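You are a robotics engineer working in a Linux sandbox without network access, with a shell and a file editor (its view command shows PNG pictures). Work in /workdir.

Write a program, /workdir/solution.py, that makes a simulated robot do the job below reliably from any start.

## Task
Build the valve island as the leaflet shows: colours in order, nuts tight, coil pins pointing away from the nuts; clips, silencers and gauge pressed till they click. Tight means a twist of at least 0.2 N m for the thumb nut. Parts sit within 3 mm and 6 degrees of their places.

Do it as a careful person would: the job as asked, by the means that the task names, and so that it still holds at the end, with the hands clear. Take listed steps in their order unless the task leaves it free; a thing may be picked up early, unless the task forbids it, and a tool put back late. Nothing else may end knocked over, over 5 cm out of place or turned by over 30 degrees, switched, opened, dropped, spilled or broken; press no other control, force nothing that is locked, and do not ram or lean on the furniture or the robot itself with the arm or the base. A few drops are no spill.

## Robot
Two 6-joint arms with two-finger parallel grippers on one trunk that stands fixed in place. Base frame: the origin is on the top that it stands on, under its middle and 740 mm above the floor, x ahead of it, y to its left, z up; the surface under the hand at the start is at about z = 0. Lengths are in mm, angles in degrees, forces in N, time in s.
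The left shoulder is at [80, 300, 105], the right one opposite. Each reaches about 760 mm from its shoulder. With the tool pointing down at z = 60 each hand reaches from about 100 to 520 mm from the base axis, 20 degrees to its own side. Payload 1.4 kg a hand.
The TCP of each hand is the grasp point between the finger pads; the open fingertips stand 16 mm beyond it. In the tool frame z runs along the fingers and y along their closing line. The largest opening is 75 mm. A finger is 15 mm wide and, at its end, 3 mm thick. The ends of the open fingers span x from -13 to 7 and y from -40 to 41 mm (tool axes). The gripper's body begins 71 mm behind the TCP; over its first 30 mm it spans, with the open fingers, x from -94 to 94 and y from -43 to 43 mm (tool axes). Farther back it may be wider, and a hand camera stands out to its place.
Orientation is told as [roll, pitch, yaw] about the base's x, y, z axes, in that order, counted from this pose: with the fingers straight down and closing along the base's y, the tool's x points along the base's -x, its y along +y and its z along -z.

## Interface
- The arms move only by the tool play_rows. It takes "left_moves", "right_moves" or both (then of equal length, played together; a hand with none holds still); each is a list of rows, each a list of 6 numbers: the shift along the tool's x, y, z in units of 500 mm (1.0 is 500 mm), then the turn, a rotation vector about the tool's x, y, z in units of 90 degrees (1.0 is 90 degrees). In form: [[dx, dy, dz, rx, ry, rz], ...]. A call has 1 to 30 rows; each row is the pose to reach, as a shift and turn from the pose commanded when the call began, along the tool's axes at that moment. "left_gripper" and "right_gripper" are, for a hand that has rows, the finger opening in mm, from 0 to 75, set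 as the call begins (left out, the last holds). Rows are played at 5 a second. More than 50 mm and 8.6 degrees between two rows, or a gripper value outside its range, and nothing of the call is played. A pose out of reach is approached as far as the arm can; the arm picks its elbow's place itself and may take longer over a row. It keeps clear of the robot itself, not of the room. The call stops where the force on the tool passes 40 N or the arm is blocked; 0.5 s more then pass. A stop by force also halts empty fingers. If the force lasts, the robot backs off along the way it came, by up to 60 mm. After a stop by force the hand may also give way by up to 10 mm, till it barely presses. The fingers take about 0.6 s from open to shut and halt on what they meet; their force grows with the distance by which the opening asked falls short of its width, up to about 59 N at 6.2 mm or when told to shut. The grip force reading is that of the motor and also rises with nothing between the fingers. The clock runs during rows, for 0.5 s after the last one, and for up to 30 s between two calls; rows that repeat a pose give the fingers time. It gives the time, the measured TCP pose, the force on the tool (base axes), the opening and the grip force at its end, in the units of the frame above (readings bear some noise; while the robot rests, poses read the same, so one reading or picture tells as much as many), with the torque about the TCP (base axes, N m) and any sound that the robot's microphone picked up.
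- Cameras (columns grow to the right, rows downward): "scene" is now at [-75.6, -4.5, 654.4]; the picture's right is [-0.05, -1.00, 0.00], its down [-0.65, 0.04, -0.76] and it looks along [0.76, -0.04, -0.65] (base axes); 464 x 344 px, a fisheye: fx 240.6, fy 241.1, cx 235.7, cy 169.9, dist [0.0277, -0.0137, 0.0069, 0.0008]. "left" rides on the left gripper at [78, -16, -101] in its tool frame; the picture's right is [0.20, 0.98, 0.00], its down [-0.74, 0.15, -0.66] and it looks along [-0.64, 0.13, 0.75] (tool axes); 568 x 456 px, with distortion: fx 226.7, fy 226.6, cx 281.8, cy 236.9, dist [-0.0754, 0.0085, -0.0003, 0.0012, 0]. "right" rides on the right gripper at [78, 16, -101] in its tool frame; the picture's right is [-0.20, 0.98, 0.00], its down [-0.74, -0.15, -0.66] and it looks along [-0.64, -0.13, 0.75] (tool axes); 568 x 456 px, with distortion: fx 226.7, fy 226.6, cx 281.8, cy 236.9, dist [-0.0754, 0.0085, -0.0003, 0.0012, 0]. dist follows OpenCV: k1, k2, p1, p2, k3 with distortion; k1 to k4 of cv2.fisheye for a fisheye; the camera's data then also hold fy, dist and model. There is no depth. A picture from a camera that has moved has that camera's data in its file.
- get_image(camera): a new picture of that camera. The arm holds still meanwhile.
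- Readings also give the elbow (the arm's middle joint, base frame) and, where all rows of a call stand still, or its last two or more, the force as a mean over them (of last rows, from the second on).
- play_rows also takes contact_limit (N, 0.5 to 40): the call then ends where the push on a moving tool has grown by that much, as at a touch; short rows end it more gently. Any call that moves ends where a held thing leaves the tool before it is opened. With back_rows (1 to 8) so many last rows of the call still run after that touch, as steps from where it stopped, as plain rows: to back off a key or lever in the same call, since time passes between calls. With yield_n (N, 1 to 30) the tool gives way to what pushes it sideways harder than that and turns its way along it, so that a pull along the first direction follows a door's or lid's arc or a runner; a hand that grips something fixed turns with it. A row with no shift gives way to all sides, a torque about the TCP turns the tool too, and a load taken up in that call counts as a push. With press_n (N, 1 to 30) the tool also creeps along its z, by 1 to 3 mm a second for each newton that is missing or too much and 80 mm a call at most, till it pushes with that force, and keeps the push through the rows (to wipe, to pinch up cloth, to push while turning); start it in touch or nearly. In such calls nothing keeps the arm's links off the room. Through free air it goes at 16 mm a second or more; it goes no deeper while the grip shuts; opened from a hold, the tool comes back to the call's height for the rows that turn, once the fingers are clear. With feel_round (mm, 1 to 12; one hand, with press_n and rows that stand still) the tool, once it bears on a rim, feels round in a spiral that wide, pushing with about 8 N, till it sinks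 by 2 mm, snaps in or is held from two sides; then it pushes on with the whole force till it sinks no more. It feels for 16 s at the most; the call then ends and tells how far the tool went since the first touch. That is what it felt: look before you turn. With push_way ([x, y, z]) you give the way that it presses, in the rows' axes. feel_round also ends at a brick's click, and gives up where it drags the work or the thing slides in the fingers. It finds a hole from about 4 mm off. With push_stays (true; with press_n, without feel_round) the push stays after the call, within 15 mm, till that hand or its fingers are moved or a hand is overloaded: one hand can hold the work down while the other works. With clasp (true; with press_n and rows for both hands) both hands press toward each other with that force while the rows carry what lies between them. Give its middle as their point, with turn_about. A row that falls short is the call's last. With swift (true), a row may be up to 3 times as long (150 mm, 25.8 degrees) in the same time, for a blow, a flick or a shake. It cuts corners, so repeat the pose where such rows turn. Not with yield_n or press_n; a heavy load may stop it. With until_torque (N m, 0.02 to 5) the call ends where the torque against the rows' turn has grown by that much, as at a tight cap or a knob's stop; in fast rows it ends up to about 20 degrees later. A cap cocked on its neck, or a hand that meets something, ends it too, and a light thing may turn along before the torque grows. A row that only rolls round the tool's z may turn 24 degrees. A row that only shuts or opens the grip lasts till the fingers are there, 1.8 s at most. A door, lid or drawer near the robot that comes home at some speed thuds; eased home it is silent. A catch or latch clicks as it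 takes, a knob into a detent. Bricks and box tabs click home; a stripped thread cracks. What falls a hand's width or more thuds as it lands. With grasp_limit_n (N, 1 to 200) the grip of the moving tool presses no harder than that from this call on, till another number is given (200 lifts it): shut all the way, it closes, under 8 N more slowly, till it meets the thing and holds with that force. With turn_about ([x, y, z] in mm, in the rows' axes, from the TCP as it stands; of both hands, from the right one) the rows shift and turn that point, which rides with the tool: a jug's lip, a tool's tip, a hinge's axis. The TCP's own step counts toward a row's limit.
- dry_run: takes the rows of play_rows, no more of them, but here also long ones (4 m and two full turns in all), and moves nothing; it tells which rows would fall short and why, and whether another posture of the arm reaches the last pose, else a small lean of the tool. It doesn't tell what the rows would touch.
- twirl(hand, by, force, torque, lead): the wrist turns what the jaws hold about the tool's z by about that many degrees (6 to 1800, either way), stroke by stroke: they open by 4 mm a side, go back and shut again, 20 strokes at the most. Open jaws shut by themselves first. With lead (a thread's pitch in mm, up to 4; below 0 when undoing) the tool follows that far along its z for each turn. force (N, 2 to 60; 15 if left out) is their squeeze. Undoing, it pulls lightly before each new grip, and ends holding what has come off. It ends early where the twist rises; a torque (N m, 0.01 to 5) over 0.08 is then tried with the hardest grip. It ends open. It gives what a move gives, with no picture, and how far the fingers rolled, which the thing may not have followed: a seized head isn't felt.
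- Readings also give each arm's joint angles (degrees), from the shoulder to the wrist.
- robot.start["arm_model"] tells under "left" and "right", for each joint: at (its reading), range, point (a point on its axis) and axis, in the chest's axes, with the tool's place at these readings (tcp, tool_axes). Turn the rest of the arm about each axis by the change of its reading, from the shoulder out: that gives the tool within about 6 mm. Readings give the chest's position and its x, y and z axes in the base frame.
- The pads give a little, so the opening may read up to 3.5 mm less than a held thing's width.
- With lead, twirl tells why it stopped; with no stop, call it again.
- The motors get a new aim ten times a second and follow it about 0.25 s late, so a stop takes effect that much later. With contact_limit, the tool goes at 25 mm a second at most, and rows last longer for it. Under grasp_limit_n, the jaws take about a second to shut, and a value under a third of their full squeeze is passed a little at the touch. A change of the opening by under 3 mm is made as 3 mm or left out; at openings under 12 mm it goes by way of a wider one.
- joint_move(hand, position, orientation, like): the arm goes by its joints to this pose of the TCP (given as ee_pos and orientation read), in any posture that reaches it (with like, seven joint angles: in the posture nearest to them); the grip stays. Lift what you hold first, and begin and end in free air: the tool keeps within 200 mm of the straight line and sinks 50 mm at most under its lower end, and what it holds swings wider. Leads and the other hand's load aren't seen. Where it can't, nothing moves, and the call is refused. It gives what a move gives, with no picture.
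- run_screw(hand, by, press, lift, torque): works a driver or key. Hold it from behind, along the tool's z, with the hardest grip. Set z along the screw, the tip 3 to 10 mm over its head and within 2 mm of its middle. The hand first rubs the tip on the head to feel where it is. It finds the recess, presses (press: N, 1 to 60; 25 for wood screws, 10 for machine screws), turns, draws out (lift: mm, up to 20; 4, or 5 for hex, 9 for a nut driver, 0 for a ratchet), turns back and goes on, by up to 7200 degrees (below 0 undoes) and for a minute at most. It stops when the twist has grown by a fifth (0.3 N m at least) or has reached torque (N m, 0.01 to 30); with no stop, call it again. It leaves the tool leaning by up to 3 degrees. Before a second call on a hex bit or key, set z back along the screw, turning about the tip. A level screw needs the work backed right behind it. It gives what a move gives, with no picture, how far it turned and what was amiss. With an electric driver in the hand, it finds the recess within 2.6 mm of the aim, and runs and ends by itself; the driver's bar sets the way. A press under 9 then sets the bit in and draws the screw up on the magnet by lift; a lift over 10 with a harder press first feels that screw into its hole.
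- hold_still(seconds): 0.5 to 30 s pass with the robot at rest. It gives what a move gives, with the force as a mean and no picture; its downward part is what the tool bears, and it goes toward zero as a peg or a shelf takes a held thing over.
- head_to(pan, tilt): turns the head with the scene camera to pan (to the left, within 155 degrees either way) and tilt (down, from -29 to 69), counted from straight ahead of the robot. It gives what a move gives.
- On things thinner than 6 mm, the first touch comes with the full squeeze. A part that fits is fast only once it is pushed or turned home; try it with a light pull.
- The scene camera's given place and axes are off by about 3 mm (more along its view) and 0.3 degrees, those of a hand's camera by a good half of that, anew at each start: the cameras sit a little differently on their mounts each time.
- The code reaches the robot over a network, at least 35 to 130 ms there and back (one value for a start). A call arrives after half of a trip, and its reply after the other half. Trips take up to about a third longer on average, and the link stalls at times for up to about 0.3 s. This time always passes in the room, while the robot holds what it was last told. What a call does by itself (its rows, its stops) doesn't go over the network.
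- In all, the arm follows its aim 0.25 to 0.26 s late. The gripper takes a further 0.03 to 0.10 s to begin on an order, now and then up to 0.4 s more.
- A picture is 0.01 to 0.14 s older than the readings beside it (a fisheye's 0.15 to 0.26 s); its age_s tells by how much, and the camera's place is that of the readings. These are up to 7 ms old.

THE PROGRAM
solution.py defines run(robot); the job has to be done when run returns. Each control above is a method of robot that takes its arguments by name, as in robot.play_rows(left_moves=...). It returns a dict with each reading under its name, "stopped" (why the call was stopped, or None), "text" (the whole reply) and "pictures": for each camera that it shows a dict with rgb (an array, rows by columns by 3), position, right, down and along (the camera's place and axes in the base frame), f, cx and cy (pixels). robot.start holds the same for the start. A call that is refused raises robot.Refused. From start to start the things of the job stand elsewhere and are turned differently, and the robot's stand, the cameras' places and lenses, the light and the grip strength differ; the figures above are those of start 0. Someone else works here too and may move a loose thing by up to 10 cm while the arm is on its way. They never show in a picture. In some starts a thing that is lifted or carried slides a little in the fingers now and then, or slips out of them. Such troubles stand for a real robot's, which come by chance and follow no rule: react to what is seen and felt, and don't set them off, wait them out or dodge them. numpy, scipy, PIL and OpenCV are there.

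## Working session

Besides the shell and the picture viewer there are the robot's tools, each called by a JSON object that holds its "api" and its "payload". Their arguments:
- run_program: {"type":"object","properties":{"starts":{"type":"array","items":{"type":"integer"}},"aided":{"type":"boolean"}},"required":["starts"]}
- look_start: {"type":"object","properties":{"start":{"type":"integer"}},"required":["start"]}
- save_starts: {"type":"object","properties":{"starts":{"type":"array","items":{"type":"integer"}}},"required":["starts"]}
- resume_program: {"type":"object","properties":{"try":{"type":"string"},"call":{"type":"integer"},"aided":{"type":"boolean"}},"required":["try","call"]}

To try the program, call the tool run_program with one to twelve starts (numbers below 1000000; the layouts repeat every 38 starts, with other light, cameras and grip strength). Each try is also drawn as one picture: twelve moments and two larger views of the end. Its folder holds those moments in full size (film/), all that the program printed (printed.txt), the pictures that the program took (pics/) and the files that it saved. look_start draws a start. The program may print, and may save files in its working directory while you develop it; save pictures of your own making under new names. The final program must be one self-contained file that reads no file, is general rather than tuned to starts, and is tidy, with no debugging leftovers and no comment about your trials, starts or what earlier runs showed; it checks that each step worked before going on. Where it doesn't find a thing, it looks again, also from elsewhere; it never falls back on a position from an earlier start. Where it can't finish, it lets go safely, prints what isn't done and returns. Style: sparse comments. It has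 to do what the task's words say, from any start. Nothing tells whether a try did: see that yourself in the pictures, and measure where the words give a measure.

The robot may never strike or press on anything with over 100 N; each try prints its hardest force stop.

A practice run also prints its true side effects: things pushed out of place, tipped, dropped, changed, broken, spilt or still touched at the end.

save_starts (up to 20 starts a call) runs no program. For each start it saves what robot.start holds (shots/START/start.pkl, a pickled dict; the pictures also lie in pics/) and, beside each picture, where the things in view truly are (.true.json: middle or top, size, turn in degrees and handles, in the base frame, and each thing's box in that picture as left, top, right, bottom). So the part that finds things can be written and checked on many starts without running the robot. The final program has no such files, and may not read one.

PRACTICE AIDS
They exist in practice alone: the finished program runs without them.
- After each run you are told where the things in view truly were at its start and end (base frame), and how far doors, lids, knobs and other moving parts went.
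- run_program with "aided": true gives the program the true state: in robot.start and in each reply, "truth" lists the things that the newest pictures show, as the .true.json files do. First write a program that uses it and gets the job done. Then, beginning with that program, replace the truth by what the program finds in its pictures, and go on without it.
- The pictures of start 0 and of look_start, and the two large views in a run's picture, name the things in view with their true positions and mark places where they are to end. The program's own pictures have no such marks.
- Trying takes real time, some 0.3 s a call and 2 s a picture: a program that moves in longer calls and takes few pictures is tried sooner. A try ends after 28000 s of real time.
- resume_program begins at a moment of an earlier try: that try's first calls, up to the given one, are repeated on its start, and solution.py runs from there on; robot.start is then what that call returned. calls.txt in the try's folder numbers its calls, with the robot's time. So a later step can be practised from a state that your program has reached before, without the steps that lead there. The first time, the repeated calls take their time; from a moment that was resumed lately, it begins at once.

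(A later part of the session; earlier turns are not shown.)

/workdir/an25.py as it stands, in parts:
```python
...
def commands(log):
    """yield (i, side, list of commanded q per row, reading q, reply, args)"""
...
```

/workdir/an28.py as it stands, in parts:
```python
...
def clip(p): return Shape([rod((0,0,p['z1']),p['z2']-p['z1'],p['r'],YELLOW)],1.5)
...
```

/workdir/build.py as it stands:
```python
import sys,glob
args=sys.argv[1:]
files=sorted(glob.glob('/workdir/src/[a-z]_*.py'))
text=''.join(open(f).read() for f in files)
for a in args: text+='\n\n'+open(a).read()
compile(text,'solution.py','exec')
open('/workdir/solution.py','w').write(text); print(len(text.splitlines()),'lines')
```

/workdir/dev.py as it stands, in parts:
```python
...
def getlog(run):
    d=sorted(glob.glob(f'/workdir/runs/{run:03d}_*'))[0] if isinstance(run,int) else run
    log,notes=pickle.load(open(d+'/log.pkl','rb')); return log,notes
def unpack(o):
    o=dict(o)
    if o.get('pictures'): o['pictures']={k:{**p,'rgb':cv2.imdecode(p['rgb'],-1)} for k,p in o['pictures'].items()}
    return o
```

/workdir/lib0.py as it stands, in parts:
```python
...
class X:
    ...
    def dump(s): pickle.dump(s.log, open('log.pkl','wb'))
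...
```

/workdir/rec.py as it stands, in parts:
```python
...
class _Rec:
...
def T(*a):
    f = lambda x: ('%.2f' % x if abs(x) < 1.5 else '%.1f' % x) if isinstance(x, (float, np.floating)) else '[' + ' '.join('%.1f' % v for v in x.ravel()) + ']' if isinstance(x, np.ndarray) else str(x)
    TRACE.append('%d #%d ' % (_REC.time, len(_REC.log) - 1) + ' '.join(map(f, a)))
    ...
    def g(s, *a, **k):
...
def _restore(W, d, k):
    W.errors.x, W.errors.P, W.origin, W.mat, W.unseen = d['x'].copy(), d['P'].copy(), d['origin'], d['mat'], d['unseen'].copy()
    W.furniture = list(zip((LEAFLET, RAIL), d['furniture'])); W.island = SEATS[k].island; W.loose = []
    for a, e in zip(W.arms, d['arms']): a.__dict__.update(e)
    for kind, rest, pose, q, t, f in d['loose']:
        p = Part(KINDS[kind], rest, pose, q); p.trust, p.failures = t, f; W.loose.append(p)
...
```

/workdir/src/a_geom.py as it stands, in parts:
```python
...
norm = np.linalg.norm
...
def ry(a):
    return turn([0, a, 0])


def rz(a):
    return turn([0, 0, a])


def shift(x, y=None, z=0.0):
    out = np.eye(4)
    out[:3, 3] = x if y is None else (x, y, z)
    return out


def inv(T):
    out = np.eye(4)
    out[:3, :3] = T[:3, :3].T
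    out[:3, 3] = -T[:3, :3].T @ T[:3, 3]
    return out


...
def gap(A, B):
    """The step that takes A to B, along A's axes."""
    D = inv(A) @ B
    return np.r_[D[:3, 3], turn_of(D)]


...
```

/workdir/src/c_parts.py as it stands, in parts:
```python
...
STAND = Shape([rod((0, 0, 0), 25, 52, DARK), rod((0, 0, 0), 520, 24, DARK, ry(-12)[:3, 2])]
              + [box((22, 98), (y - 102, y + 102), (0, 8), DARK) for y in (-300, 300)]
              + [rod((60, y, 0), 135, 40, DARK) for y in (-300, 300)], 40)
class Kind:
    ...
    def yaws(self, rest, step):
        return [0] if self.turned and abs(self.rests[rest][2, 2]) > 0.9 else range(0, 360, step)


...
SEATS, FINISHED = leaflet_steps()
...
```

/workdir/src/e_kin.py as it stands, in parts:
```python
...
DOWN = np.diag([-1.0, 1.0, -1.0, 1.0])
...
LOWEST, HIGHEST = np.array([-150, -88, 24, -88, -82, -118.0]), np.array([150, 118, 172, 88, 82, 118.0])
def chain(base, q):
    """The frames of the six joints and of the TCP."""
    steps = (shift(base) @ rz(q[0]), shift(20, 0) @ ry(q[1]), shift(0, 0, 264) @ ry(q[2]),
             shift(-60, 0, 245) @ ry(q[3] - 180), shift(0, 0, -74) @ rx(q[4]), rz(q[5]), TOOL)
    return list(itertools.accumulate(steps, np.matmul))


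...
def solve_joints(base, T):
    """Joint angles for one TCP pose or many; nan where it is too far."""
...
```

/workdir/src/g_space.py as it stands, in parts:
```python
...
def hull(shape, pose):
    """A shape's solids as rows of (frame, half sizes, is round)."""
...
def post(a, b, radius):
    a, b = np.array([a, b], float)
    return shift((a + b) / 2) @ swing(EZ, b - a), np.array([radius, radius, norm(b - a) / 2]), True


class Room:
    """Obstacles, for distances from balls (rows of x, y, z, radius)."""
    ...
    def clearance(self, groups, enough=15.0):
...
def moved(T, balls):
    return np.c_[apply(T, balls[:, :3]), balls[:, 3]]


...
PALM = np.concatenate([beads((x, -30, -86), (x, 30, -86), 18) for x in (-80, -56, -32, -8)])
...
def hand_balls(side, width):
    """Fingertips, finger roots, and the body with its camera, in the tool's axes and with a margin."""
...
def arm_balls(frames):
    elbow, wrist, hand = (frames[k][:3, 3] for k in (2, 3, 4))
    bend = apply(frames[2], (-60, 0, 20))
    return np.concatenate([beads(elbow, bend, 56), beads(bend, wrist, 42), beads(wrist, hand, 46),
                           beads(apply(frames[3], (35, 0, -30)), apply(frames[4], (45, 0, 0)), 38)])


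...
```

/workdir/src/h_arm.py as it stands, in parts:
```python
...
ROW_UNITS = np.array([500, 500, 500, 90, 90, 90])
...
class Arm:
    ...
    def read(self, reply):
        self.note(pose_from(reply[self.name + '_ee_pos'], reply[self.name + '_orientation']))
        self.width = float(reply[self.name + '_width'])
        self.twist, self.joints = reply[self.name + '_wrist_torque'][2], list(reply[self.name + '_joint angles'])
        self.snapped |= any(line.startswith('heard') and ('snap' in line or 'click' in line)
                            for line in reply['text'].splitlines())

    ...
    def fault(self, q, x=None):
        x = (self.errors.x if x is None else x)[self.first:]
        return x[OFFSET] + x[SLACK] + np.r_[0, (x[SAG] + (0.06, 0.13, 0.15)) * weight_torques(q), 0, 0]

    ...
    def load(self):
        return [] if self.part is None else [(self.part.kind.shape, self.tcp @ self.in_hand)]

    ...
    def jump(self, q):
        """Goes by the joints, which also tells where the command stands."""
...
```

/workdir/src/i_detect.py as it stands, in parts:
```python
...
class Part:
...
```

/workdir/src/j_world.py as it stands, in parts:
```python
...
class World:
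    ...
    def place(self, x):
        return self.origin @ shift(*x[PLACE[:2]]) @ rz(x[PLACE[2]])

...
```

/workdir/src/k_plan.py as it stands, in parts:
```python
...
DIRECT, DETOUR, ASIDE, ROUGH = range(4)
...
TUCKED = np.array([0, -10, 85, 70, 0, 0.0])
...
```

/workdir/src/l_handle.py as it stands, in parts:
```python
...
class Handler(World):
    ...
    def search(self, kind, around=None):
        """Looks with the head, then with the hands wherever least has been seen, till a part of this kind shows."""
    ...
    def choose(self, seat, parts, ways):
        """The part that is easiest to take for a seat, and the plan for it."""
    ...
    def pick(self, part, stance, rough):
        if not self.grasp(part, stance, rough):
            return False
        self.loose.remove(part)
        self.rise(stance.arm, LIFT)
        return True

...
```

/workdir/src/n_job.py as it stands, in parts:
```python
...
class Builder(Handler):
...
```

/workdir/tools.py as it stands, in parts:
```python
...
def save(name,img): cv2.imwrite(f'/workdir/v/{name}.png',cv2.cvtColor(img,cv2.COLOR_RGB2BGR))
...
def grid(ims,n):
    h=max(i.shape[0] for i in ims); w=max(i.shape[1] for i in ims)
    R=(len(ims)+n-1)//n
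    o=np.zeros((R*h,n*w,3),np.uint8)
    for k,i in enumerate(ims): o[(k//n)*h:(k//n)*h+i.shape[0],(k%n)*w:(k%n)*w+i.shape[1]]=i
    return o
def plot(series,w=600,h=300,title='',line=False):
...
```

```bash
cd /workdir && cat > an32.py <<'EOF'
"""plans for parts in odd rests"""
from dev import *
import pickle,sys,time
exec(open('rec.py').read().split('def _snap')[1].join(['def _snap','']).split('_lean =')[0])
class R:
    Refused=KeyError
def world(run,k):
    log,notes=pickle.load(open(run+'/log.pkl','rb')); r=R(); r.start=unpack(log[0][2]); W=Builder(r)
    n=next(n for n in notes if n[1]=='seat' and n[2]==k); _restore(W,n[3],k)
    for a in W.arms: a.reading=a.park-a.fault(a.park)
    return W
lean=lambda T: int(round(np.degrees(np.arcsin(T[2,0]))))
if __name__=='__main__':
  W=world('runs/011_start0',12); W.loose=[]
  for si in map(int,sys.argv[1:]):
    seat=SEATS[si]; kind=seat.kind
    for rest in range(len(kind.rests)):
        out=[]
        for yaw in list(kind.yaws(rest,90)):
            part=Part(kind,rest,shift(300,-560)@rz(yaw+20)@kind.rests[rest]); s=''
            for step in range(5):
                W.loose=[part]; _,plan=W.choose(seat,[part],(DIRECT,DETOUR,ROUGH))
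                if plan.pick is None: s+=' NONE'; break
                s+=f' {plan.pick.arm.name[0]}{lean(plan.pick.tool)}/{lean(plan.place.tool)}w{plan.pick.width:.0f}'+'R'*(plan.way==ROUGH)
                if plan.next_rest is None: break
                s+=f'>r{plan.next_rest}'; part=Part(kind,plan.next_rest,plan.place.part_pose)
            out.append(s)
        print(kind.name,'r%d'%rest,' |'.join(out),flush=True)
EOF
time python an32.py 1 5 9 13 17 18
```

```text
silver valve r0  r-10/-10w32 | r-10/-10w32>r0 r-10/-10w32 | r-10/-10w32 | r-10/-10w32
silver valve r1  r-10/-10w10>r1 l35/-55w10>r0 r-10/-10w32 | r30/-60w10>r0 r-10/-10w32 | r-40/50w10>r0 r-10/-10w32 | r40/-50w10>r0 r-10/-10w32
silver valve r2  r-35/55w10>r0 r-10/-10w32 | r40/-50w10>r0 r-10/-10w32 | r-10/-10w10>r2 l-45/45w10>r0 r-10/-10w32 | r-10/-10w10>r2 l-45/45w10>r0 r-10/-10w32
silver valve r3  r-10/-10w32>r3 r50/-40w32 | r-55/35w32>r0 r-10/-10w32 | r50/-40w32 | r-10/-10w32>r3 r50/-40w32
silver valve r4  r-55/35w32>r0 r-10/-10w32 | r-10/-10w32>r4 l-50/40w32>r0 r-20/-20w32 | r-10/-10w32>r4 l-50/40w32>r0 r-20/-20w32 | r-55/35w32>r0 r-10/-10w32
thumb nut r0  r0/0w26
thumb nut r1  NONE | NONE | NONE | NONE
thumb nut r2  NONE
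green coil r0  r-10/-10w28 | r-10/-10w28>r0 r-10/-10w28 | r-10/-10w28 | r-10/-10w28
green coil r1  NONE | NONE | NONE | NONE
green coil r2  NONE | NONE | NONE | NONE
green coil r3  NONE | NONE | NONE | NONE
green coil r4  NONE | NONE | NONE | NONE
clip r0  r-10/-10w20
clip r1  r25/-65w20 | r-10/-10w20>r1 r35/-55w20 | r35/-55w20 | r-10/-10w20>r1 r25/-65w20
clip r2  NONE
silencer r0  r25/-65w18 | r-10/-10w18>r0 r35/-55w18 | r35/-55w18 | r-10/-10w18>r0 r35/-55w18
silencer r1  r-10/-10w18
silencer r2  NONE
gauge r0  r-10/-10w42
gauge r1  r25/-65w42 | r-45/45w42>r0 r-10/-10w42 | r40/-50w42 | r-10/-10w42>r1 r40/-50w42
gauge r2  NONE
real	0m24.447s
user	0m23.519s
sys	0m1.084s
```

```bash
cd /workdir && cat > x4.py <<'EOF'
import pickle
def run(robot):
    W = Builder(robot); out = []; rng = np.random.default_rng(1)
    for arm in W.arms:
        arm.jump(TUCKED + (arm.side * 45, 0, 0, 0, 0, 0))
    for arm in W.arms:
        arm.jump(TUCKED + (0, 10, 10, -10, 0, 0))
        for n in range(450):
            heading, yaw, lean, z = rng.uniform(-115, 115), rng.uniform(-110, 110) * rng.choice([0.4, 1]), rng.uniform(-50, 40), rng.choice([20, 20, 35, 60, 90, 130, 180])
            near = rng.uniform(190, 300)
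            Ts = np.array([shift(arm.foot[0], arm.foot[1]) @ rz(heading) @ shift(near - 6 * k, 0, z) @ rz(yaw) @ ry(lean) @ DOWN for k in range(28)])
            q = solve_joints(arm.foot, Ts); ok = np.minimum(q - LOWEST, HIGHEST - q).min(1) > 1
            if not ok[0]: continue
            m = len(ok) if ok.all() else int(np.argmin(ok))
            via = [chain(arm.foot, (solve_joints(arm.foot, arm.aim) + q[0]) / 2)[6]]
            rows = [(gap(arm.aim, T) / ROW_UNITS).tolist() for T in via + list(Ts[:m])]
            try: r = robot.dry_run(**{arm.name + '_moves': rows})['text']
            except robot.Refused as e: r = 'REFUSED ' + str(e)
            out.append((arm.name, q[:m], r))
        arm.jump(TUCKED + (arm.side * 45, 0, 0, 0, 0, 0))
    pickle.dump(out, open('dry.pkl', 'wb')); print(len(out))
EOF
python build.py x4.py
```

```text
2195 lines
```

{"api": "run_program", "payload": {"starts": [0], "aided": true}}

```text
start 0: the program ran to its end; ended at 83 s after 748 calls; force stops 0; side effects: none; picture: runs/012_start0/film.png
truly, at the start (base frame, mm): blue pilot valve middle [151.0, -126.0, 35.0], turned -3.0 degrees; black valve coil middle [258.0, -623.0, 15.0], turned 164.0 degrees; silver pilot valve middle [447.0, -39.0, 35.0], turned -11.0 degrees; green valve coil middle [253.0, -469.0, 15.0], turned 168.0 degrees; red pilot valve middle [140.0, 8.0, 35.0], turned 110.0 degrees; green valve coil middle [176.0, -328.0, 15.0], turned -175.0 degrees; silver pilot valve middle [248.0, 130.0, 35.0], turned 33.0 degrees; black valve coil middle [215.0, -204.0, 15.0], turned -37.0 degrees; thumb nut middle [460.0, -173.0, 9.0], turned -77.0 degrees; coil clip middle [524.0, -598.0, 7.0], turned 18.0 degrees; thumb nut middle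 [371.0, 95.0, 9.0], turned 24.0 degrees; coil clip middle [91.0, -478.0, 7.0], turned -97.0 degrees; thumb nut middle [343.0, 157.0, 9.0], turned -2.0 degrees; coil clip middle [336.0, -479.0, 7.0], turned -22.0 degrees; thumb nut middle [458.0, 142.0, 9.0], turned 28.0 degrees; coil clip middle [259.0, -403.0, 7.0], turned 46.0 degrees
truly, at the end (base frame, mm): blue pilot valve middle [151.0, -126.0, 35.0], turned -3.0 degrees; black valve coil middle [258.0, -623.0, 15.0], turned 164.0 degrees; silver pilot valve middle [447.0, -39.0, 35.0], turned -11.0 degrees; green valve coil middle [253.0, -469.0, 15.0], turned 168.0 degrees; red pilot valve middle [140.0, 8.0, 35.0], turned 110.0 degrees; green valve coil middle [176.0, -328.0, 15.0], turned -175.0 degrees; silver pilot valve middle [248.0, 130.0, 35.0], turned 33.0 degrees; black valve coil middle [215.0, -204.0, 15.0], turned -37.0 degrees; thumb nut middle [460.0, -173.0, 9.0], turned -77.0 degrees; coil clip middle [524.0, -598.0, 7.0], turned 18.0 degrees; thumb nut middle [371.0, 95.0, 9.0], turned 24.0 degrees; coil clip middle [91.0, -478.0, 7.0], turned -97.0 degrees; thumb nut middle [343.0, 157.0, 9.0], turned -2.0 degrees; coil clip middle [336.0, -479.0, 7.0], turned -22.0 degrees; thumb nut middle [458.0, 142.0, 9.0], turned 28.0 degrees; coil clip middle [259.0, -403.0, 7.0], turned 46.0 degrees
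742
```

```bash
cd /workdir && python - <<'EOF'
import pickle,re,collections
D=pickle.load(open('runs/012_start0/dry.pkl','rb'))
c=collections.Counter(); ex={}
for n,q,t in D:
    k=re.sub(r'(N, )+N','N',re.sub(r'-?[\d.]+','N',t))[:230].replace('left','X').replace('right','X'); c[k]+=1; ex[k]=(len(q),t)
for k,v in c.most_common(7): print(v,ex[k][0],ex[k][1][:420],'\n')
EOF
```

```text
381 28 right hand would fall short: row 28, 29 (row 28: the arm would meet the robot's body; short by 3.0 mm and 0.0 degrees; no clear posture reaches the last pose from here) 

210 19 every row is in reach 

135 28 right hand would fall short: row 27, 28, 29 (row 27: the arm would meet the robot's body; short by 4.0 mm and 0.0 degrees; no clear posture reaches the last pose from here; it does with the tool turned by [22.0, 16.0, 11.0] degrees about the base axes) 

7 28 right hand would fall short: row 2, 3, 4, 5, 6, 7, 8, 9, 10, 11 (row 2: the arm would meet the robot's body; short by 12.0 mm and 3.0 degrees; another posture of the arm reaches the last pose) 

5 28 right hand would fall short: row 2, 3, 4, 5, 6, 7, 8, 9, 10, 11, 12, 13, 14, 15, 16, 17, 18, 19, 20, 21, 22, 23, 24, 25, 26, 27, 28, 29 (row 2: joint 6 at its end (1 is at the shoulder); short by 101.0 mm and 121.0 degrees; no clear posture reaches the last pose from here) 

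3 2 right hand would fall short: row 2, 3 (row 2: joint 6 at its end (1 is at the shoulder); short by 124.0 mm and 126.0 degrees; another posture of the arm reaches the last pose) 

1 10 left hand would fall short: row 2, 3, 4, 5, 6, 7, 8, 9, 10, 11 (row 2: joint 6 at its end (1 is at the shoulder); short by 91.0 mm and 119.0 degrees; no clear posture reaches the last pose from here; it does with the tool turned by [28.0, -3.0, -11.0] degrees about the base axes) 
```

```bash
cd /workdir && cat > an33.py <<'EOF'
from dev import *
import re
D=pickle.load(open('runs/012_start0/dry.pkl','rb'))
B=[];F=[]
for n,q,t in D:
    side=1 if n=='left' else -1
    m=re.search(r"\(row (\d+): the arm would meet the robot's body; short by ([\d.]+)",t)
    if m and int(m[1])>3:
        k=int(m[1])-2; f=min(float(m[2])/6,1.5); B.append((side,q[k]+(q[k-1]-q[k])*f))
        F+= [(side,q[j]) for j in range(0,k-3,4)]
    elif 'every row' in t: F.append((side,q[-1]))
print(len(B),len(F))
def feats(side,q):
    foot=np.array([60,300.*side,105]); fr=chain(foot,q); g=[moved(fr[6],b) for b in hand_balls(side,50)]
    body=g[2]; cam=body[-1:]; palm=body[:len(PALM)]; motor=body[len(PALM):len(PALM)+3]; ab=arm_balls(fr)
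    up=Room([post(fr[1][:3,3],fr[2][:3,3],34)]); ft=Room([post((60,300*side,0),(60,300*side,135),40)]); pole=Room(hull(STAND,np.eye(4))[2:4])
    return [r.clearance([b],500) for r in (up,ft) for b in (cam,palm,motor,g[1])]+[pole.clearance([body,ab],500),*fr[6][:3,3],*q]
X=np.array([feats(*b) for b in B]); Y=np.array([feats(*b) for b in F])
names='up-cam up-palm up-motor up-fing ft-cam ft-palm ft-motor ft-fing pole'.split()
for j,n in enumerate(names): print(n,np.percentile(X[:,j],[0,10,25,50,75,90,100]).round(0),'free min',np.sort(Y[:,j])[:4].round(0))
m=X[:,:9].min(1); print(np.percentile(m,[0,10,25,50,75,90,95,98,100]),np.bincount(X[:,:9].argmin(1)))
pickle.dump((B,F),open('self.pkl','wb'))
EOF
python an33.py
```

```text
426 1866
up-cam [-14.  -4.   1.  18.  55.  91. 147.] free min [-13. -11. -11.  -9.]
up-palm [  9.  28.  38.  57.  77.  92. 132.] free min [22. 22. 23. 23.]
up-motor [  7.  42.  59.  78.  96. 107. 125.] free min [22. 29. 31. 33.]
up-fing [ 11.  24.  39.  59.  78. 106. 153.] free min [18. 18. 20. 20.]
ft-cam [-10.   4.  11.  24.  57.  95. 155.] free min [-8. -7. -5. -4.]
ft-palm [  7.  31.  42.  66.  86. 103. 143.] free min [22. 24. 25. 25.]
ft-motor [  5.  44.  61.  84. 105. 118. 150.] free min [22. 29. 31. 33.]
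ft-fing [  7.  26.  37.  61.  81. 111. 159.] free min [15. 15. 15. 16.]
pole [ 34.  90. 137. 181. 219. 252. 345.] free min [2. 5. 7. 9.]
[-13.61  -5.53   0.76  10.49  26.96  45.42  56.57  60.4   71.36] [212  46   0  63  82   7   6   5   5]
```

```bash
cd /workdir && cat > an34.py <<'EOF'
from dev import *
B,F=pickle.load(open('self.pkl','rb'))
S=np.array([b[0] for b in B]); Q=np.array([b[1] for b in B])
fr=[chain(np.zeros(3),q*(0,1,1,1,1,1)) for q in Q]
T=np.array([f[6] for f in fr]); W=np.array([f[4][:3,3] for f in fr])
r=np.hypot(T[:,0,3],T[:,1,3])
G=[abs(Q[:,5])<35,(abs(Q[:,5])>=35)&(abs(Q[:,5])<70),abs(Q[:,5])>=70]
ims=[plot([(Q[g,5]*S[g],r[g]) for g in G],460,330,'r vs J6*side'),
plot([(Q[g,0]*S[g],r[g]) for g in G],460,330,'r vs J1*side'),
plot([(r[g],T[g,2,3]+105) for g in G],460,330,'z vs r'),
plot([(W[g,0],W[g,2]) for g in G],460,330,'wrist z vs x'),
plot([(Q[g,2],Q[g,3]) for g in G],460,330,'J4 vs J3'),
plot([(Q[g,2],Q[g,1]) for g in G],460,330,'J2 vs J3')]
save('a',grid(ims,3))
EOF
python an34.py
```

```text
(no output)
```

View /workdir/v/a.png

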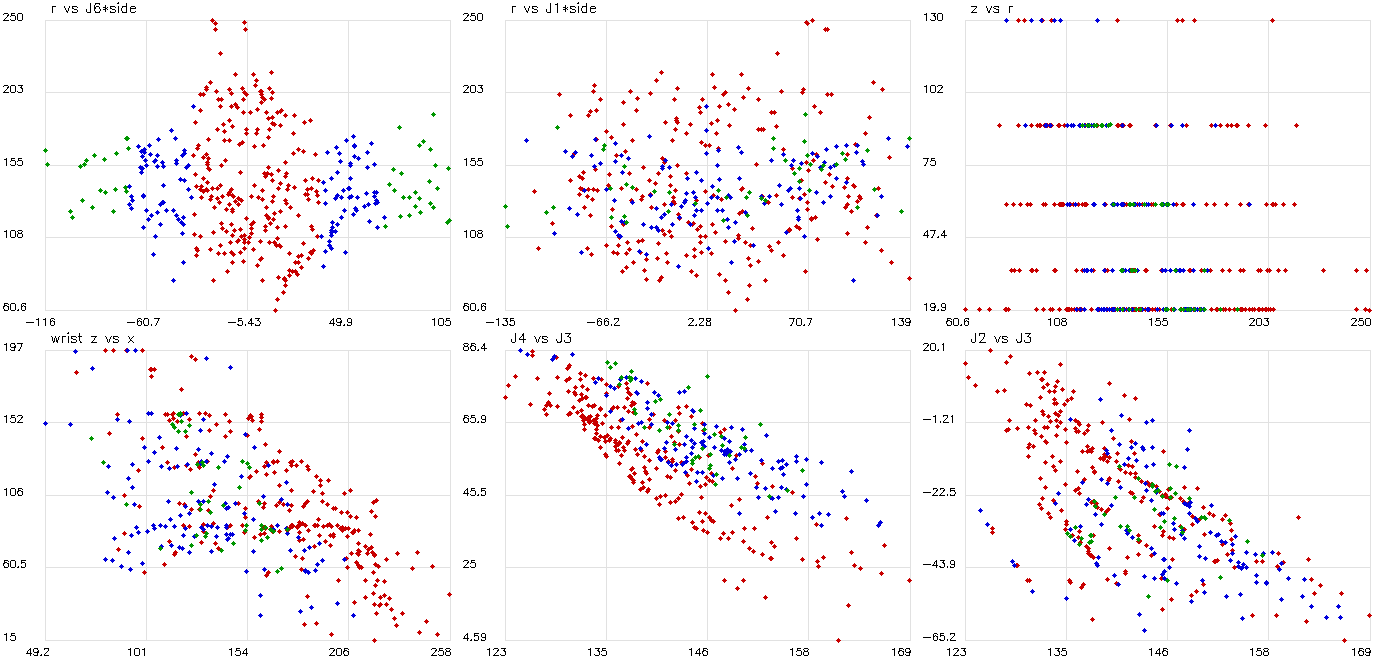

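```bash
cd /workdir && cat > an35.py <<'EOF'
from dev import *
from scipy.optimize import least_squares
B,F=pickle.load(open('self.pkl','rb'))
def prep(L):
    out=[]
    for s,q in L:
        q=q*(s,1,1,1,s,s); fr=chain(np.zeros(3),q); out.append([fr[6],inv(fr[0])@fr[6],inv(fr[1])@fr[6]])
    return np.array(out)
B=[b for b in B if b[1][2]>110]; F=[f for f in F if f[1][2]>115]
TB,TF=prep(B),prep(F); print(len(B),len(F))
def seg(P,a,b):
    d=b-a; t=np.clip(((P-a)@d)/(d@d),0,1); return norm(P-a-t[...,None]*d,axis=-1)
def dist(p,T,K,full=False):
    H=p[:4*K].reshape(K,4); o=p[4*K:]
    P=np.einsum('nfij,kj->nfki',T[...,:3,:],np.c_[H[:,:3],np.ones(K)])
    d=np.stack([seg(P[:,0],np.array([o[0],0,-105]),np.array([o[0],0,o[1]]))-o[2],
       seg(P[:,1],np.array([o[3],-o[4],o[5]]),np.array([o[3],o[4],o[5]]))-o[6],
       seg(P[:,2],np.array([o[7],0,0]),np.array([o[8],0,264]))-o[9]],1)-H[:,3]
    return d if full else d.reshape(len(T),-1).min(1)
best=None; rng=np.random.default_rng(0)
for trial in range(14):
    H=np.array([(84,-17,-108,30),(40,0,-110,30),(-44,30,-100,35),(-44,-30,-100,35),(0,0,-20,25),(-44,0,-160,40)],float); K=len(H)
    p0=np.r_[H.ravel(),0,-40,45,10,15,0,45,0,0,34]; s=np.r_[np.tile([25,25,25,15],K),10,20,15,15,15,15,15,10,10,10]
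    f=lambda p: np.r_[dist(p,TB,K),np.minimum(dist(p,TF,K),0),(p-p0)/s]
    r=least_squares(f,p0+rng.normal(size=len(p0))*s*.6*(trial>0),loss='soft_l1',f_scale=2,max_nfev=60)
    if best is None or r.cost<best.cost: best=r
    print(round(r.cost),end=' ',flush=True)
p=best.x; print(); print(p[:4*K].reshape(K,4).round(0),p[4*K:].round(0))
d=dist(p,TB,K); print(np.percentile(d,[0,2,10,25,50,75,90,95,98,99,100]).round(1),np.sort(dist(p,TF,K))[:8])
print(np.bincount(dist(p,TB,K,True).reshape(len(d),-1).argmin(1),minlength=3*K).reshape(3,K))
for k in np.argsort(-d)[:8]: print(d[k].round(0),B[k][0],B[k][1].round(0))
EOF
time python an35.py
```

```text
426 1614
3140 1179 2827 1143 3187 1104 3088 3354 5635 5520 1162 1080 2464 1157 
[[ -23.   -4. -175.   23.]
 [ -52.   -3. -196.   22.]
 [ -42.    2. -171.   19.]
 [ -38.   -7. -162.   20.]
 [ -37.    6. -161.   20.]
 [ -97.    3. -163.   56.]] [ -0. -40.  45.  19.  12.   3.  55. 153. 227. -17.]
[-5.6 -4.2 -2.2 -0.6  0.5  2.   3.5  5.1  7.1  7.3 12.4] [-4.59 -4.58 -4.39 -4.07 -4.04 -3.96 -3.64 -3.56]
[[  0   0   0   0   0   0]
 [  6   0   0   0   0   0]
 [151  68  58  41  44  58]]
12.0 1 [ 41. -29. 151.  62. -30. -95.]
10.0 1 [ 97.   4. 134.  61. -12.  30.]
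9.0 1 [ -7. -26. 151.  58.  10. -70.]
8.0 1 [118.   4. 135.  62. -12.  30.]
7.0 -1 [ 24. -29. 151.  59.   1. -86.]
7.0 1 [ 95.  -4. 128.  71.  -6.  20.]
7.0 -1 [ 52. -40. 157.  52. -37. -72.]
7.0 -1 [ 48. -24. 149.  57.  -6.  72.]
real	2m41.327s
user	3m42.874s
sys	0m6.059s
```

```bash
cd /workdir && cat > an36.py <<'EOF'
from dev import *
from scipy.optimize import least_squares
B,F=pickle.load(open('self.pkl','rb'))
def prep(L):
    out=[]
    for s,q in L:
        q=q*(s,1,1,1,s,s); fr=chain(np.zeros(3),q); out.append([fr[6],inv(fr[1])@fr[6],inv(fr[1])@fr[4]])
    return np.array(out)[...,:3,:]
B=[b for b in B if b[1][2]>110]; F=[f for f in F if f[1][2]>122]
TB,TF=prep(B),prep(F); print(len(B),len(F))
def dist(p,T,K,full=False):
    H=p[:4*K].reshape(K,4); o=p[4*K:]
    P=T[:,:2]@np.c_[H[:,:3],np.ones(K)].T
    a,b=P[:,0],P[:,1]
    d=np.stack([np.sqrt(a[:,0]**2+a[:,1]**2+np.maximum(a[:,2]-o[0],0)**2)-o[1],
       np.sqrt((b[:,0]-o[2])**2+b[:,1]**2+np.minimum(b[:,2]-o[3],0)**2)-o[4],
       np.sqrt(b[:,0]**2+(np.maximum(np.abs(b[:,1])-o[5],0))**2+b[:,2]**2)-o[6]],1)-H[:,3]
    return d if full else d.reshape(len(T),-1).min(1)
best=None; rng=np.random.default_rng(0)
for trial in range(25):
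    H=np.array([(84,-17,-108,30),(40,0,-110,30),(-44,30,-100,35),(-44,-30,-100,35),(0,0,-20,25),(-44,0,-160,40)],float); K=len(H)
    p0=np.r_[H.ravel(),-40,45,0,0,34,15,45]; s=np.r_[np.tile([25,25,25,20],K),20,15,10,20,10,10,15]
    f=lambda p: np.r_[dist(p,TB,K),np.minimum(dist(p,TF,K),0),(p-p0)/s]
    r=least_squares(f,p0+np.clip(rng.normal(size=len(p0)),-2,2)*s*(trial>0),loss='soft_l1',f_scale=2,max_nfev=40,bounds=(p0-3*s,p0+3*s))
    if best is None or r.cost<best.cost: best=r
    print(round(r.cost),end=' ',flush=True)
p=best.x; print(); print(p[:4*K].reshape(K,4).round(0),p[4*K:].round(0))
d=dist(p,TB,K); print(np.percentile(d,[0,2,10,25,50,75,90,95,98,99,100]).round(1),np.sort(dist(p,TF,K))[:8])
print(np.bincount(dist(p,TB,K,True).reshape(len(d),-1).argmin(1),minlength=3*K).reshape(3,K))
Q=np.array([q*(s,1,1,1,s,s) for s,q in B])
def X(Q,use):
    c,s=np.cos(np.radians(Q[:,5])),np.sin(np.radians(Q[:,5])); Z=np.c_[np.ones(len(Q)),Q[:,use]/50,c,s]
    return np.stack([Z[:,i]*Z[:,j] for i in range(Z.shape[1]) for j in range(i+1)],1)
for use in ([3,4],[1,3,4],[0,1,3,4]):
    A=X(Q,use); w=np.linalg.lstsq(A,Q[:,2],rcond=None)[0]; print(use,np.percentile(A@w-Q[:,2],[0,2,10,50,90,98,100]).round(1))
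EOF
export OMP_NUM_THREADS=1 OPENBLAS_NUM_THREADS=1; time python an36.py
```

```text
426 1382
4169 4536 4632 4403 5123 4816 5509 4660 4837 4966 4479 4598 4740 5036 4857 4345 4292 4442 4371 4845 4817 4617 4732 5031 4472 
[[  62.  -17. -136.   21.]
 [  43.   61. -158.  -22.]
 [   7.   64.  -87.    3.]
 [ -29.  -49. -104.   29.]
 [ -31.    7.  -22.   43.]
 [ -81.   75. -235.   52.]] [-40.  30.  30.  15.  36.  13.  26.]
[-23.5 -13.4  -6.2  -2.5   0.3   3.7  14.5  20.7  27.4  32.3  47.7] [-18.38 -16.17 -12.61 -12.34  -7.58  -6.93  -6.88  -6.55]
[[  1   0   0   0   0   0]
 [234  18  63  62  21  15]
 [  8   1   3   0   0   0]]
[3, 4] [-13.   -8.5  -5.    0.3   4.2   7.3   9.2]
[1, 3, 4] [-8.7 -5.8 -3.6 -0.1  3.5  6.1  9.1]
[0, 1, 3, 4] [-9.2 -5.6 -3.5 -0.   3.4  5.8  8.8]
real	0m30.179s
user	0m29.954s
sys	0m0.172s
```

```bash
cd /workdir && python - <<'EOF'
from an25 import *
log,notes=getlog('runs/011_start0')
for i,h,c,q,o,a in commands(log):
    if i in (1110,1111): print(i,c[:5].round(1),q.round(1),o['right_joint angles'],[l for l in o['text'].splitlines() if 'reach' in l])
m=log[0][2]['arm_model']['right']
print([j['range'] for j in m['joints']] if 'joints' in m else m.keys())
EOF
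```

```text
1110 [[-33.8  50.   57.2  44.1  -2.8  -6.6]
 [-32.9  49.4  53.5  48.2  -3.7  -6.9]
 [-32.9  49.   50.6  51.2  -3.7  -6.9]
 [-32.9  50.8  47.3  54.3  -3.7  -6.9]
 [-32.9  51.6  46.4  55.2  -3.7  -6.9]] [-32.2  50.2  43.6  56.1  -4.   -7. ] [-32.2, 50.2, 0.0, 43.5, 56.2, 94.0, 7.0] []
1111 [[-32.9  51.6  46.4  55.2  -3.7  -6.9]
 [-32.2  53.2  34.3  63.4  -4.   -7. ]
 [-32.2  55.2  27.8  67.8  -4.   -7. ]
 [-29.9  50.9  32.7  64.6  -5.4  -8.5]
 [-25.6  46.6  38.3  63.6  -5.9  -9.7]] [-31.1  57.6  17.8  70.5  -4.5  -7.1] [-31.1, 57.6, 0.0, 17.8, 70.5, 94.5, 7.1] ["right hand out of reach, approached as far as the arm can: row 2 (row 2: the arm can't take that pose from this posture; short by 5.0 mm and 0.0 degrees)"]
dict_keys(['at', 'range', 'point', 'axis', 'slides', 'tcp', 'tool_axes'])
```

```bash
cd /workdir && cat > sh.py <<'EOF'
from an25 import *
def show(run,idx):
    log,notes=getlog(run)
    C={i:(h,c,q) for i,h,c,q,o,a in commands(log)}
    for i in idx:
        n,k,o=log[i]
        if n in('play_rows','joint_move') and 'refused' not in o:
            h='left' if 'left_moves' in k or k.get('hand')=='left' else 'right'
            print(i,n[:4],h[0],len(k.get(h+'_moves',[])),' '.join(f'{a[-7:]}={b:.0f}' for a,b in k.items() if 'moves' not in a and a not in('position','orientation','like','hand')),o['time'],np.array(o[h+'_ee_pos']),np.array(o[h+'_orientation']).round(0),'w',o[h+'_width'],'gf',o[h+'_gripper_force'],'F',np.array(o[h+'_force']).round(0),'tq',o[h+'_wrist_torque'][2],(C[i][2]-C[i][1][-1]).round(1) if i in C else '',o['stopped'] or '')
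        else: print(i,n,[(t['centre'],t['tilt']) for t in o.get('truth',[]) if WANT and WANT in t['name']])
WANT=None
if __name__=='__main__':
    WANT=sys.argv[4] if len(sys.argv)>4 else None
    show(sys.argv[1],range(int(sys.argv[2]),int(sys.argv[3])+1))
EOF
python sh.py runs/011_start7 263 277 nut; python sh.py runs/011_start0 349 356 nut
```

```text
263 play l 4  620.3 [324.5  72.9  91. ] [-2.  1. -0.] w 24.8 gf 58.0 F [ 5. -2.  7.] tq -0.02 [ 0.2 -0.9 -0.7  0.9 -0.5 -0.4] 
264 get_image [([248.0, 72.0, 9.0], 180), ([357.0, 129.0, 13.0], 90), ([321.0, 49.0, 45.0], 90), ([324.0, 75.0, 77.0], 0)]
265 play l 9 swift=1 gripper=38 623.7 [320.9  73.   91.5] [ 1.  1. 78.] w 37.8 gf 0.0 F [ 9. -5.  2.] tq -0.09 [ 0.3  1.9 -1.2  1.7 -0.7 -2.2] 
266 get_image [([248.0, 72.0, 9.0], 180), ([357.0, 129.0, 13.0], 90), ([321.0, 49.0, 45.0], 90), ([324.0, 75.0, 77.0], 0)]
267 play l 20 swift=1 limit_n=26 gripper=0 629.8 [322.9  72.4  89.4] [   1.   -1. -158.] w 25.0 gf 22.5 F [ 4. -5.  3.] tq 0.11 [-0.3  1.  -1.1  0.4  1.5  3.4] 
268 play l 17 swift=1 gripper=38 633.9 [318.4  71.3  94.8] [ 0.  2. 78.] w 38.0 gf 0.0 F [ 5. -3.  3.] tq -0.1 [ 0.5  1.2 -0.7  1.5 -1.  -2.9] 
269 play l 9  636.3 [322.9  71.7  94. ] [ 0.  2. 80.] w 38.0 gf 0.1 F [ 1. -1.  1.] tq -0.03 [ 0.   0.2  0.3 -0.2 -0.1  0.1] 
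270 play l 20 swift=1 limit_n=26 gripper=0 641.0 [324.8  73.6  92.2] [   1.   -0. -158.] w 25.0 gf 21.9 F [ 4. -6.  2.] tq 0.12 [-0.5  1.6 -1.2  1.1 -0.4  3.1] 
271 play l 17 swift=1 gripper=38 645.1 [314.2  66.7 103. ] [ 1.  4. 78.] w 37.8 gf 0.0 F [ 7. -3.  8.] tq -0.1 [ 0.1  0.6 -1.7  2.7 -0.9 -2.8] 
272 play l 9  647.5 [315.7  67.7 102.5] [ 1.  4. 79.] w 37.8 gf 0.0 F [-3.  2.  3.] tq 0.0 [-0.2 -0.9 -0.1  1.  -2.1 -0.2] 
273 play l 9  650.0 [316.1  67.7 102.3] [ 1.  3. 79.] w 37.8 gf 0.0 F [ 1. -3.  7.] tq 0.0 [-0.4 -1.  -0.8  1.9 -2.4 -0.4] 
274 play l 20 swift=1 limit_n=26 gripper=0 654.7 [329.4  72.8 100.8] [   2.    2. -158.] w 0.0 gf 44.7 F [ 1. -6.  9.] tq 0.06 [-0.9 -0.4 -2.2  1.6 -0.2  2.8] 
275 play l 3 limit_n=200 gripper=38 656.0 [336.7  64.8 102.6] [   5.    2. -159.] w 38.0 gf 0.0 F [ 1. -0.  2.] tq -0.09 [-0.3 -0.9 -0.3 -1.8 -1.1 -0.9] 
276 play l 4  657.4 [337.   63.9 149. ] [   5.    2. -159.] w 38.0 gf 0.2 F [-2.  3. -5.] tq -0.04 [-0.   1.   0.8 -1.3 -0.1 -0.1] 
277 play l 29  664.1 [271.5 505.7 272.9] [ -1. -36.  44.] w 38.0 gf 0.1 F [ 1. -1. -3.] tq -0.03 [-0.6  1.2  1.   1.7  0.9 -1.3] 
349 play r 17 swift=1 gripper=38 902.1 [ 324.  -286.5   91.7] [ -2.   1. 122.] w 38.1 gf 0.2 F [6. 4. 2.] tq -0.08 [ 0.3  1.7 -1.3  1.9 -0.7 -2.5] 
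350 play r 20 swift=1 limit_n=26 gripper=0 906.7 [ 323.7 -289.9   89. ] [   3.   -0. -115.] w 24.9 gf 21.8 F [ 6. -1.  0.] tq 0.13 [-0.2  1.5 -0.8 -1.4  0.5  2.7] 
351 play r 17 swift=1 gripper=38 910.8 [ 324.  -286.6   91.3] [ -2.   1. 122.] w 38.1 gf 0.0 F [6. 2. 3.] tq -0.11 [ 0.2  1.4 -1.1  1.7 -0.6 -2.4] 
352 play r 20 swift=1 limit_n=26 gripper=0 915.4 [ 323.7 -290.    87.9] [   3.   -0. -115.] w 24.9 gf 21.9 F [ 6. -1.  1.] tq 0.11 [-0.3  1.6 -0.8 -1.4  0.5  2.8] 
353 play r 17 swift=1 gripper=38 919.4 [ 324.  -287.8   89.8] [ -2.   1. 122.] w 38.1 gf 0.0 F [6. 3. 2.] tq -0.09 [ 0.1  1.4 -0.9  1.4 -0.8 -2.4] 
354 get_image [([324.0, -125.0, 71.0], 0), ([324.0, -179.0, 71.0], 0), ([324.0, -287.0, 71.0], 0), ([324.0, -233.0, 71.0], 0)]
355 play r 15 swift=1 limit_n=26 gripper=0 924.5 [ 307.1 -280.8   91.9] [  0.   2. -27.] w 2.7 gf 0.7 F [-1.  0.  0.] tq -0.02  stopped in row 15 (right hand): the held thing left the tool; the commanded pose is now the measured one
356 play r 3 limit_n=200 gripper=38 925.7 [ 307.  -280.5   92.1] [  0.   2. -27.] w 38.4 gf 0.1 F [-0.  1.  1.] tq -0.07  
```

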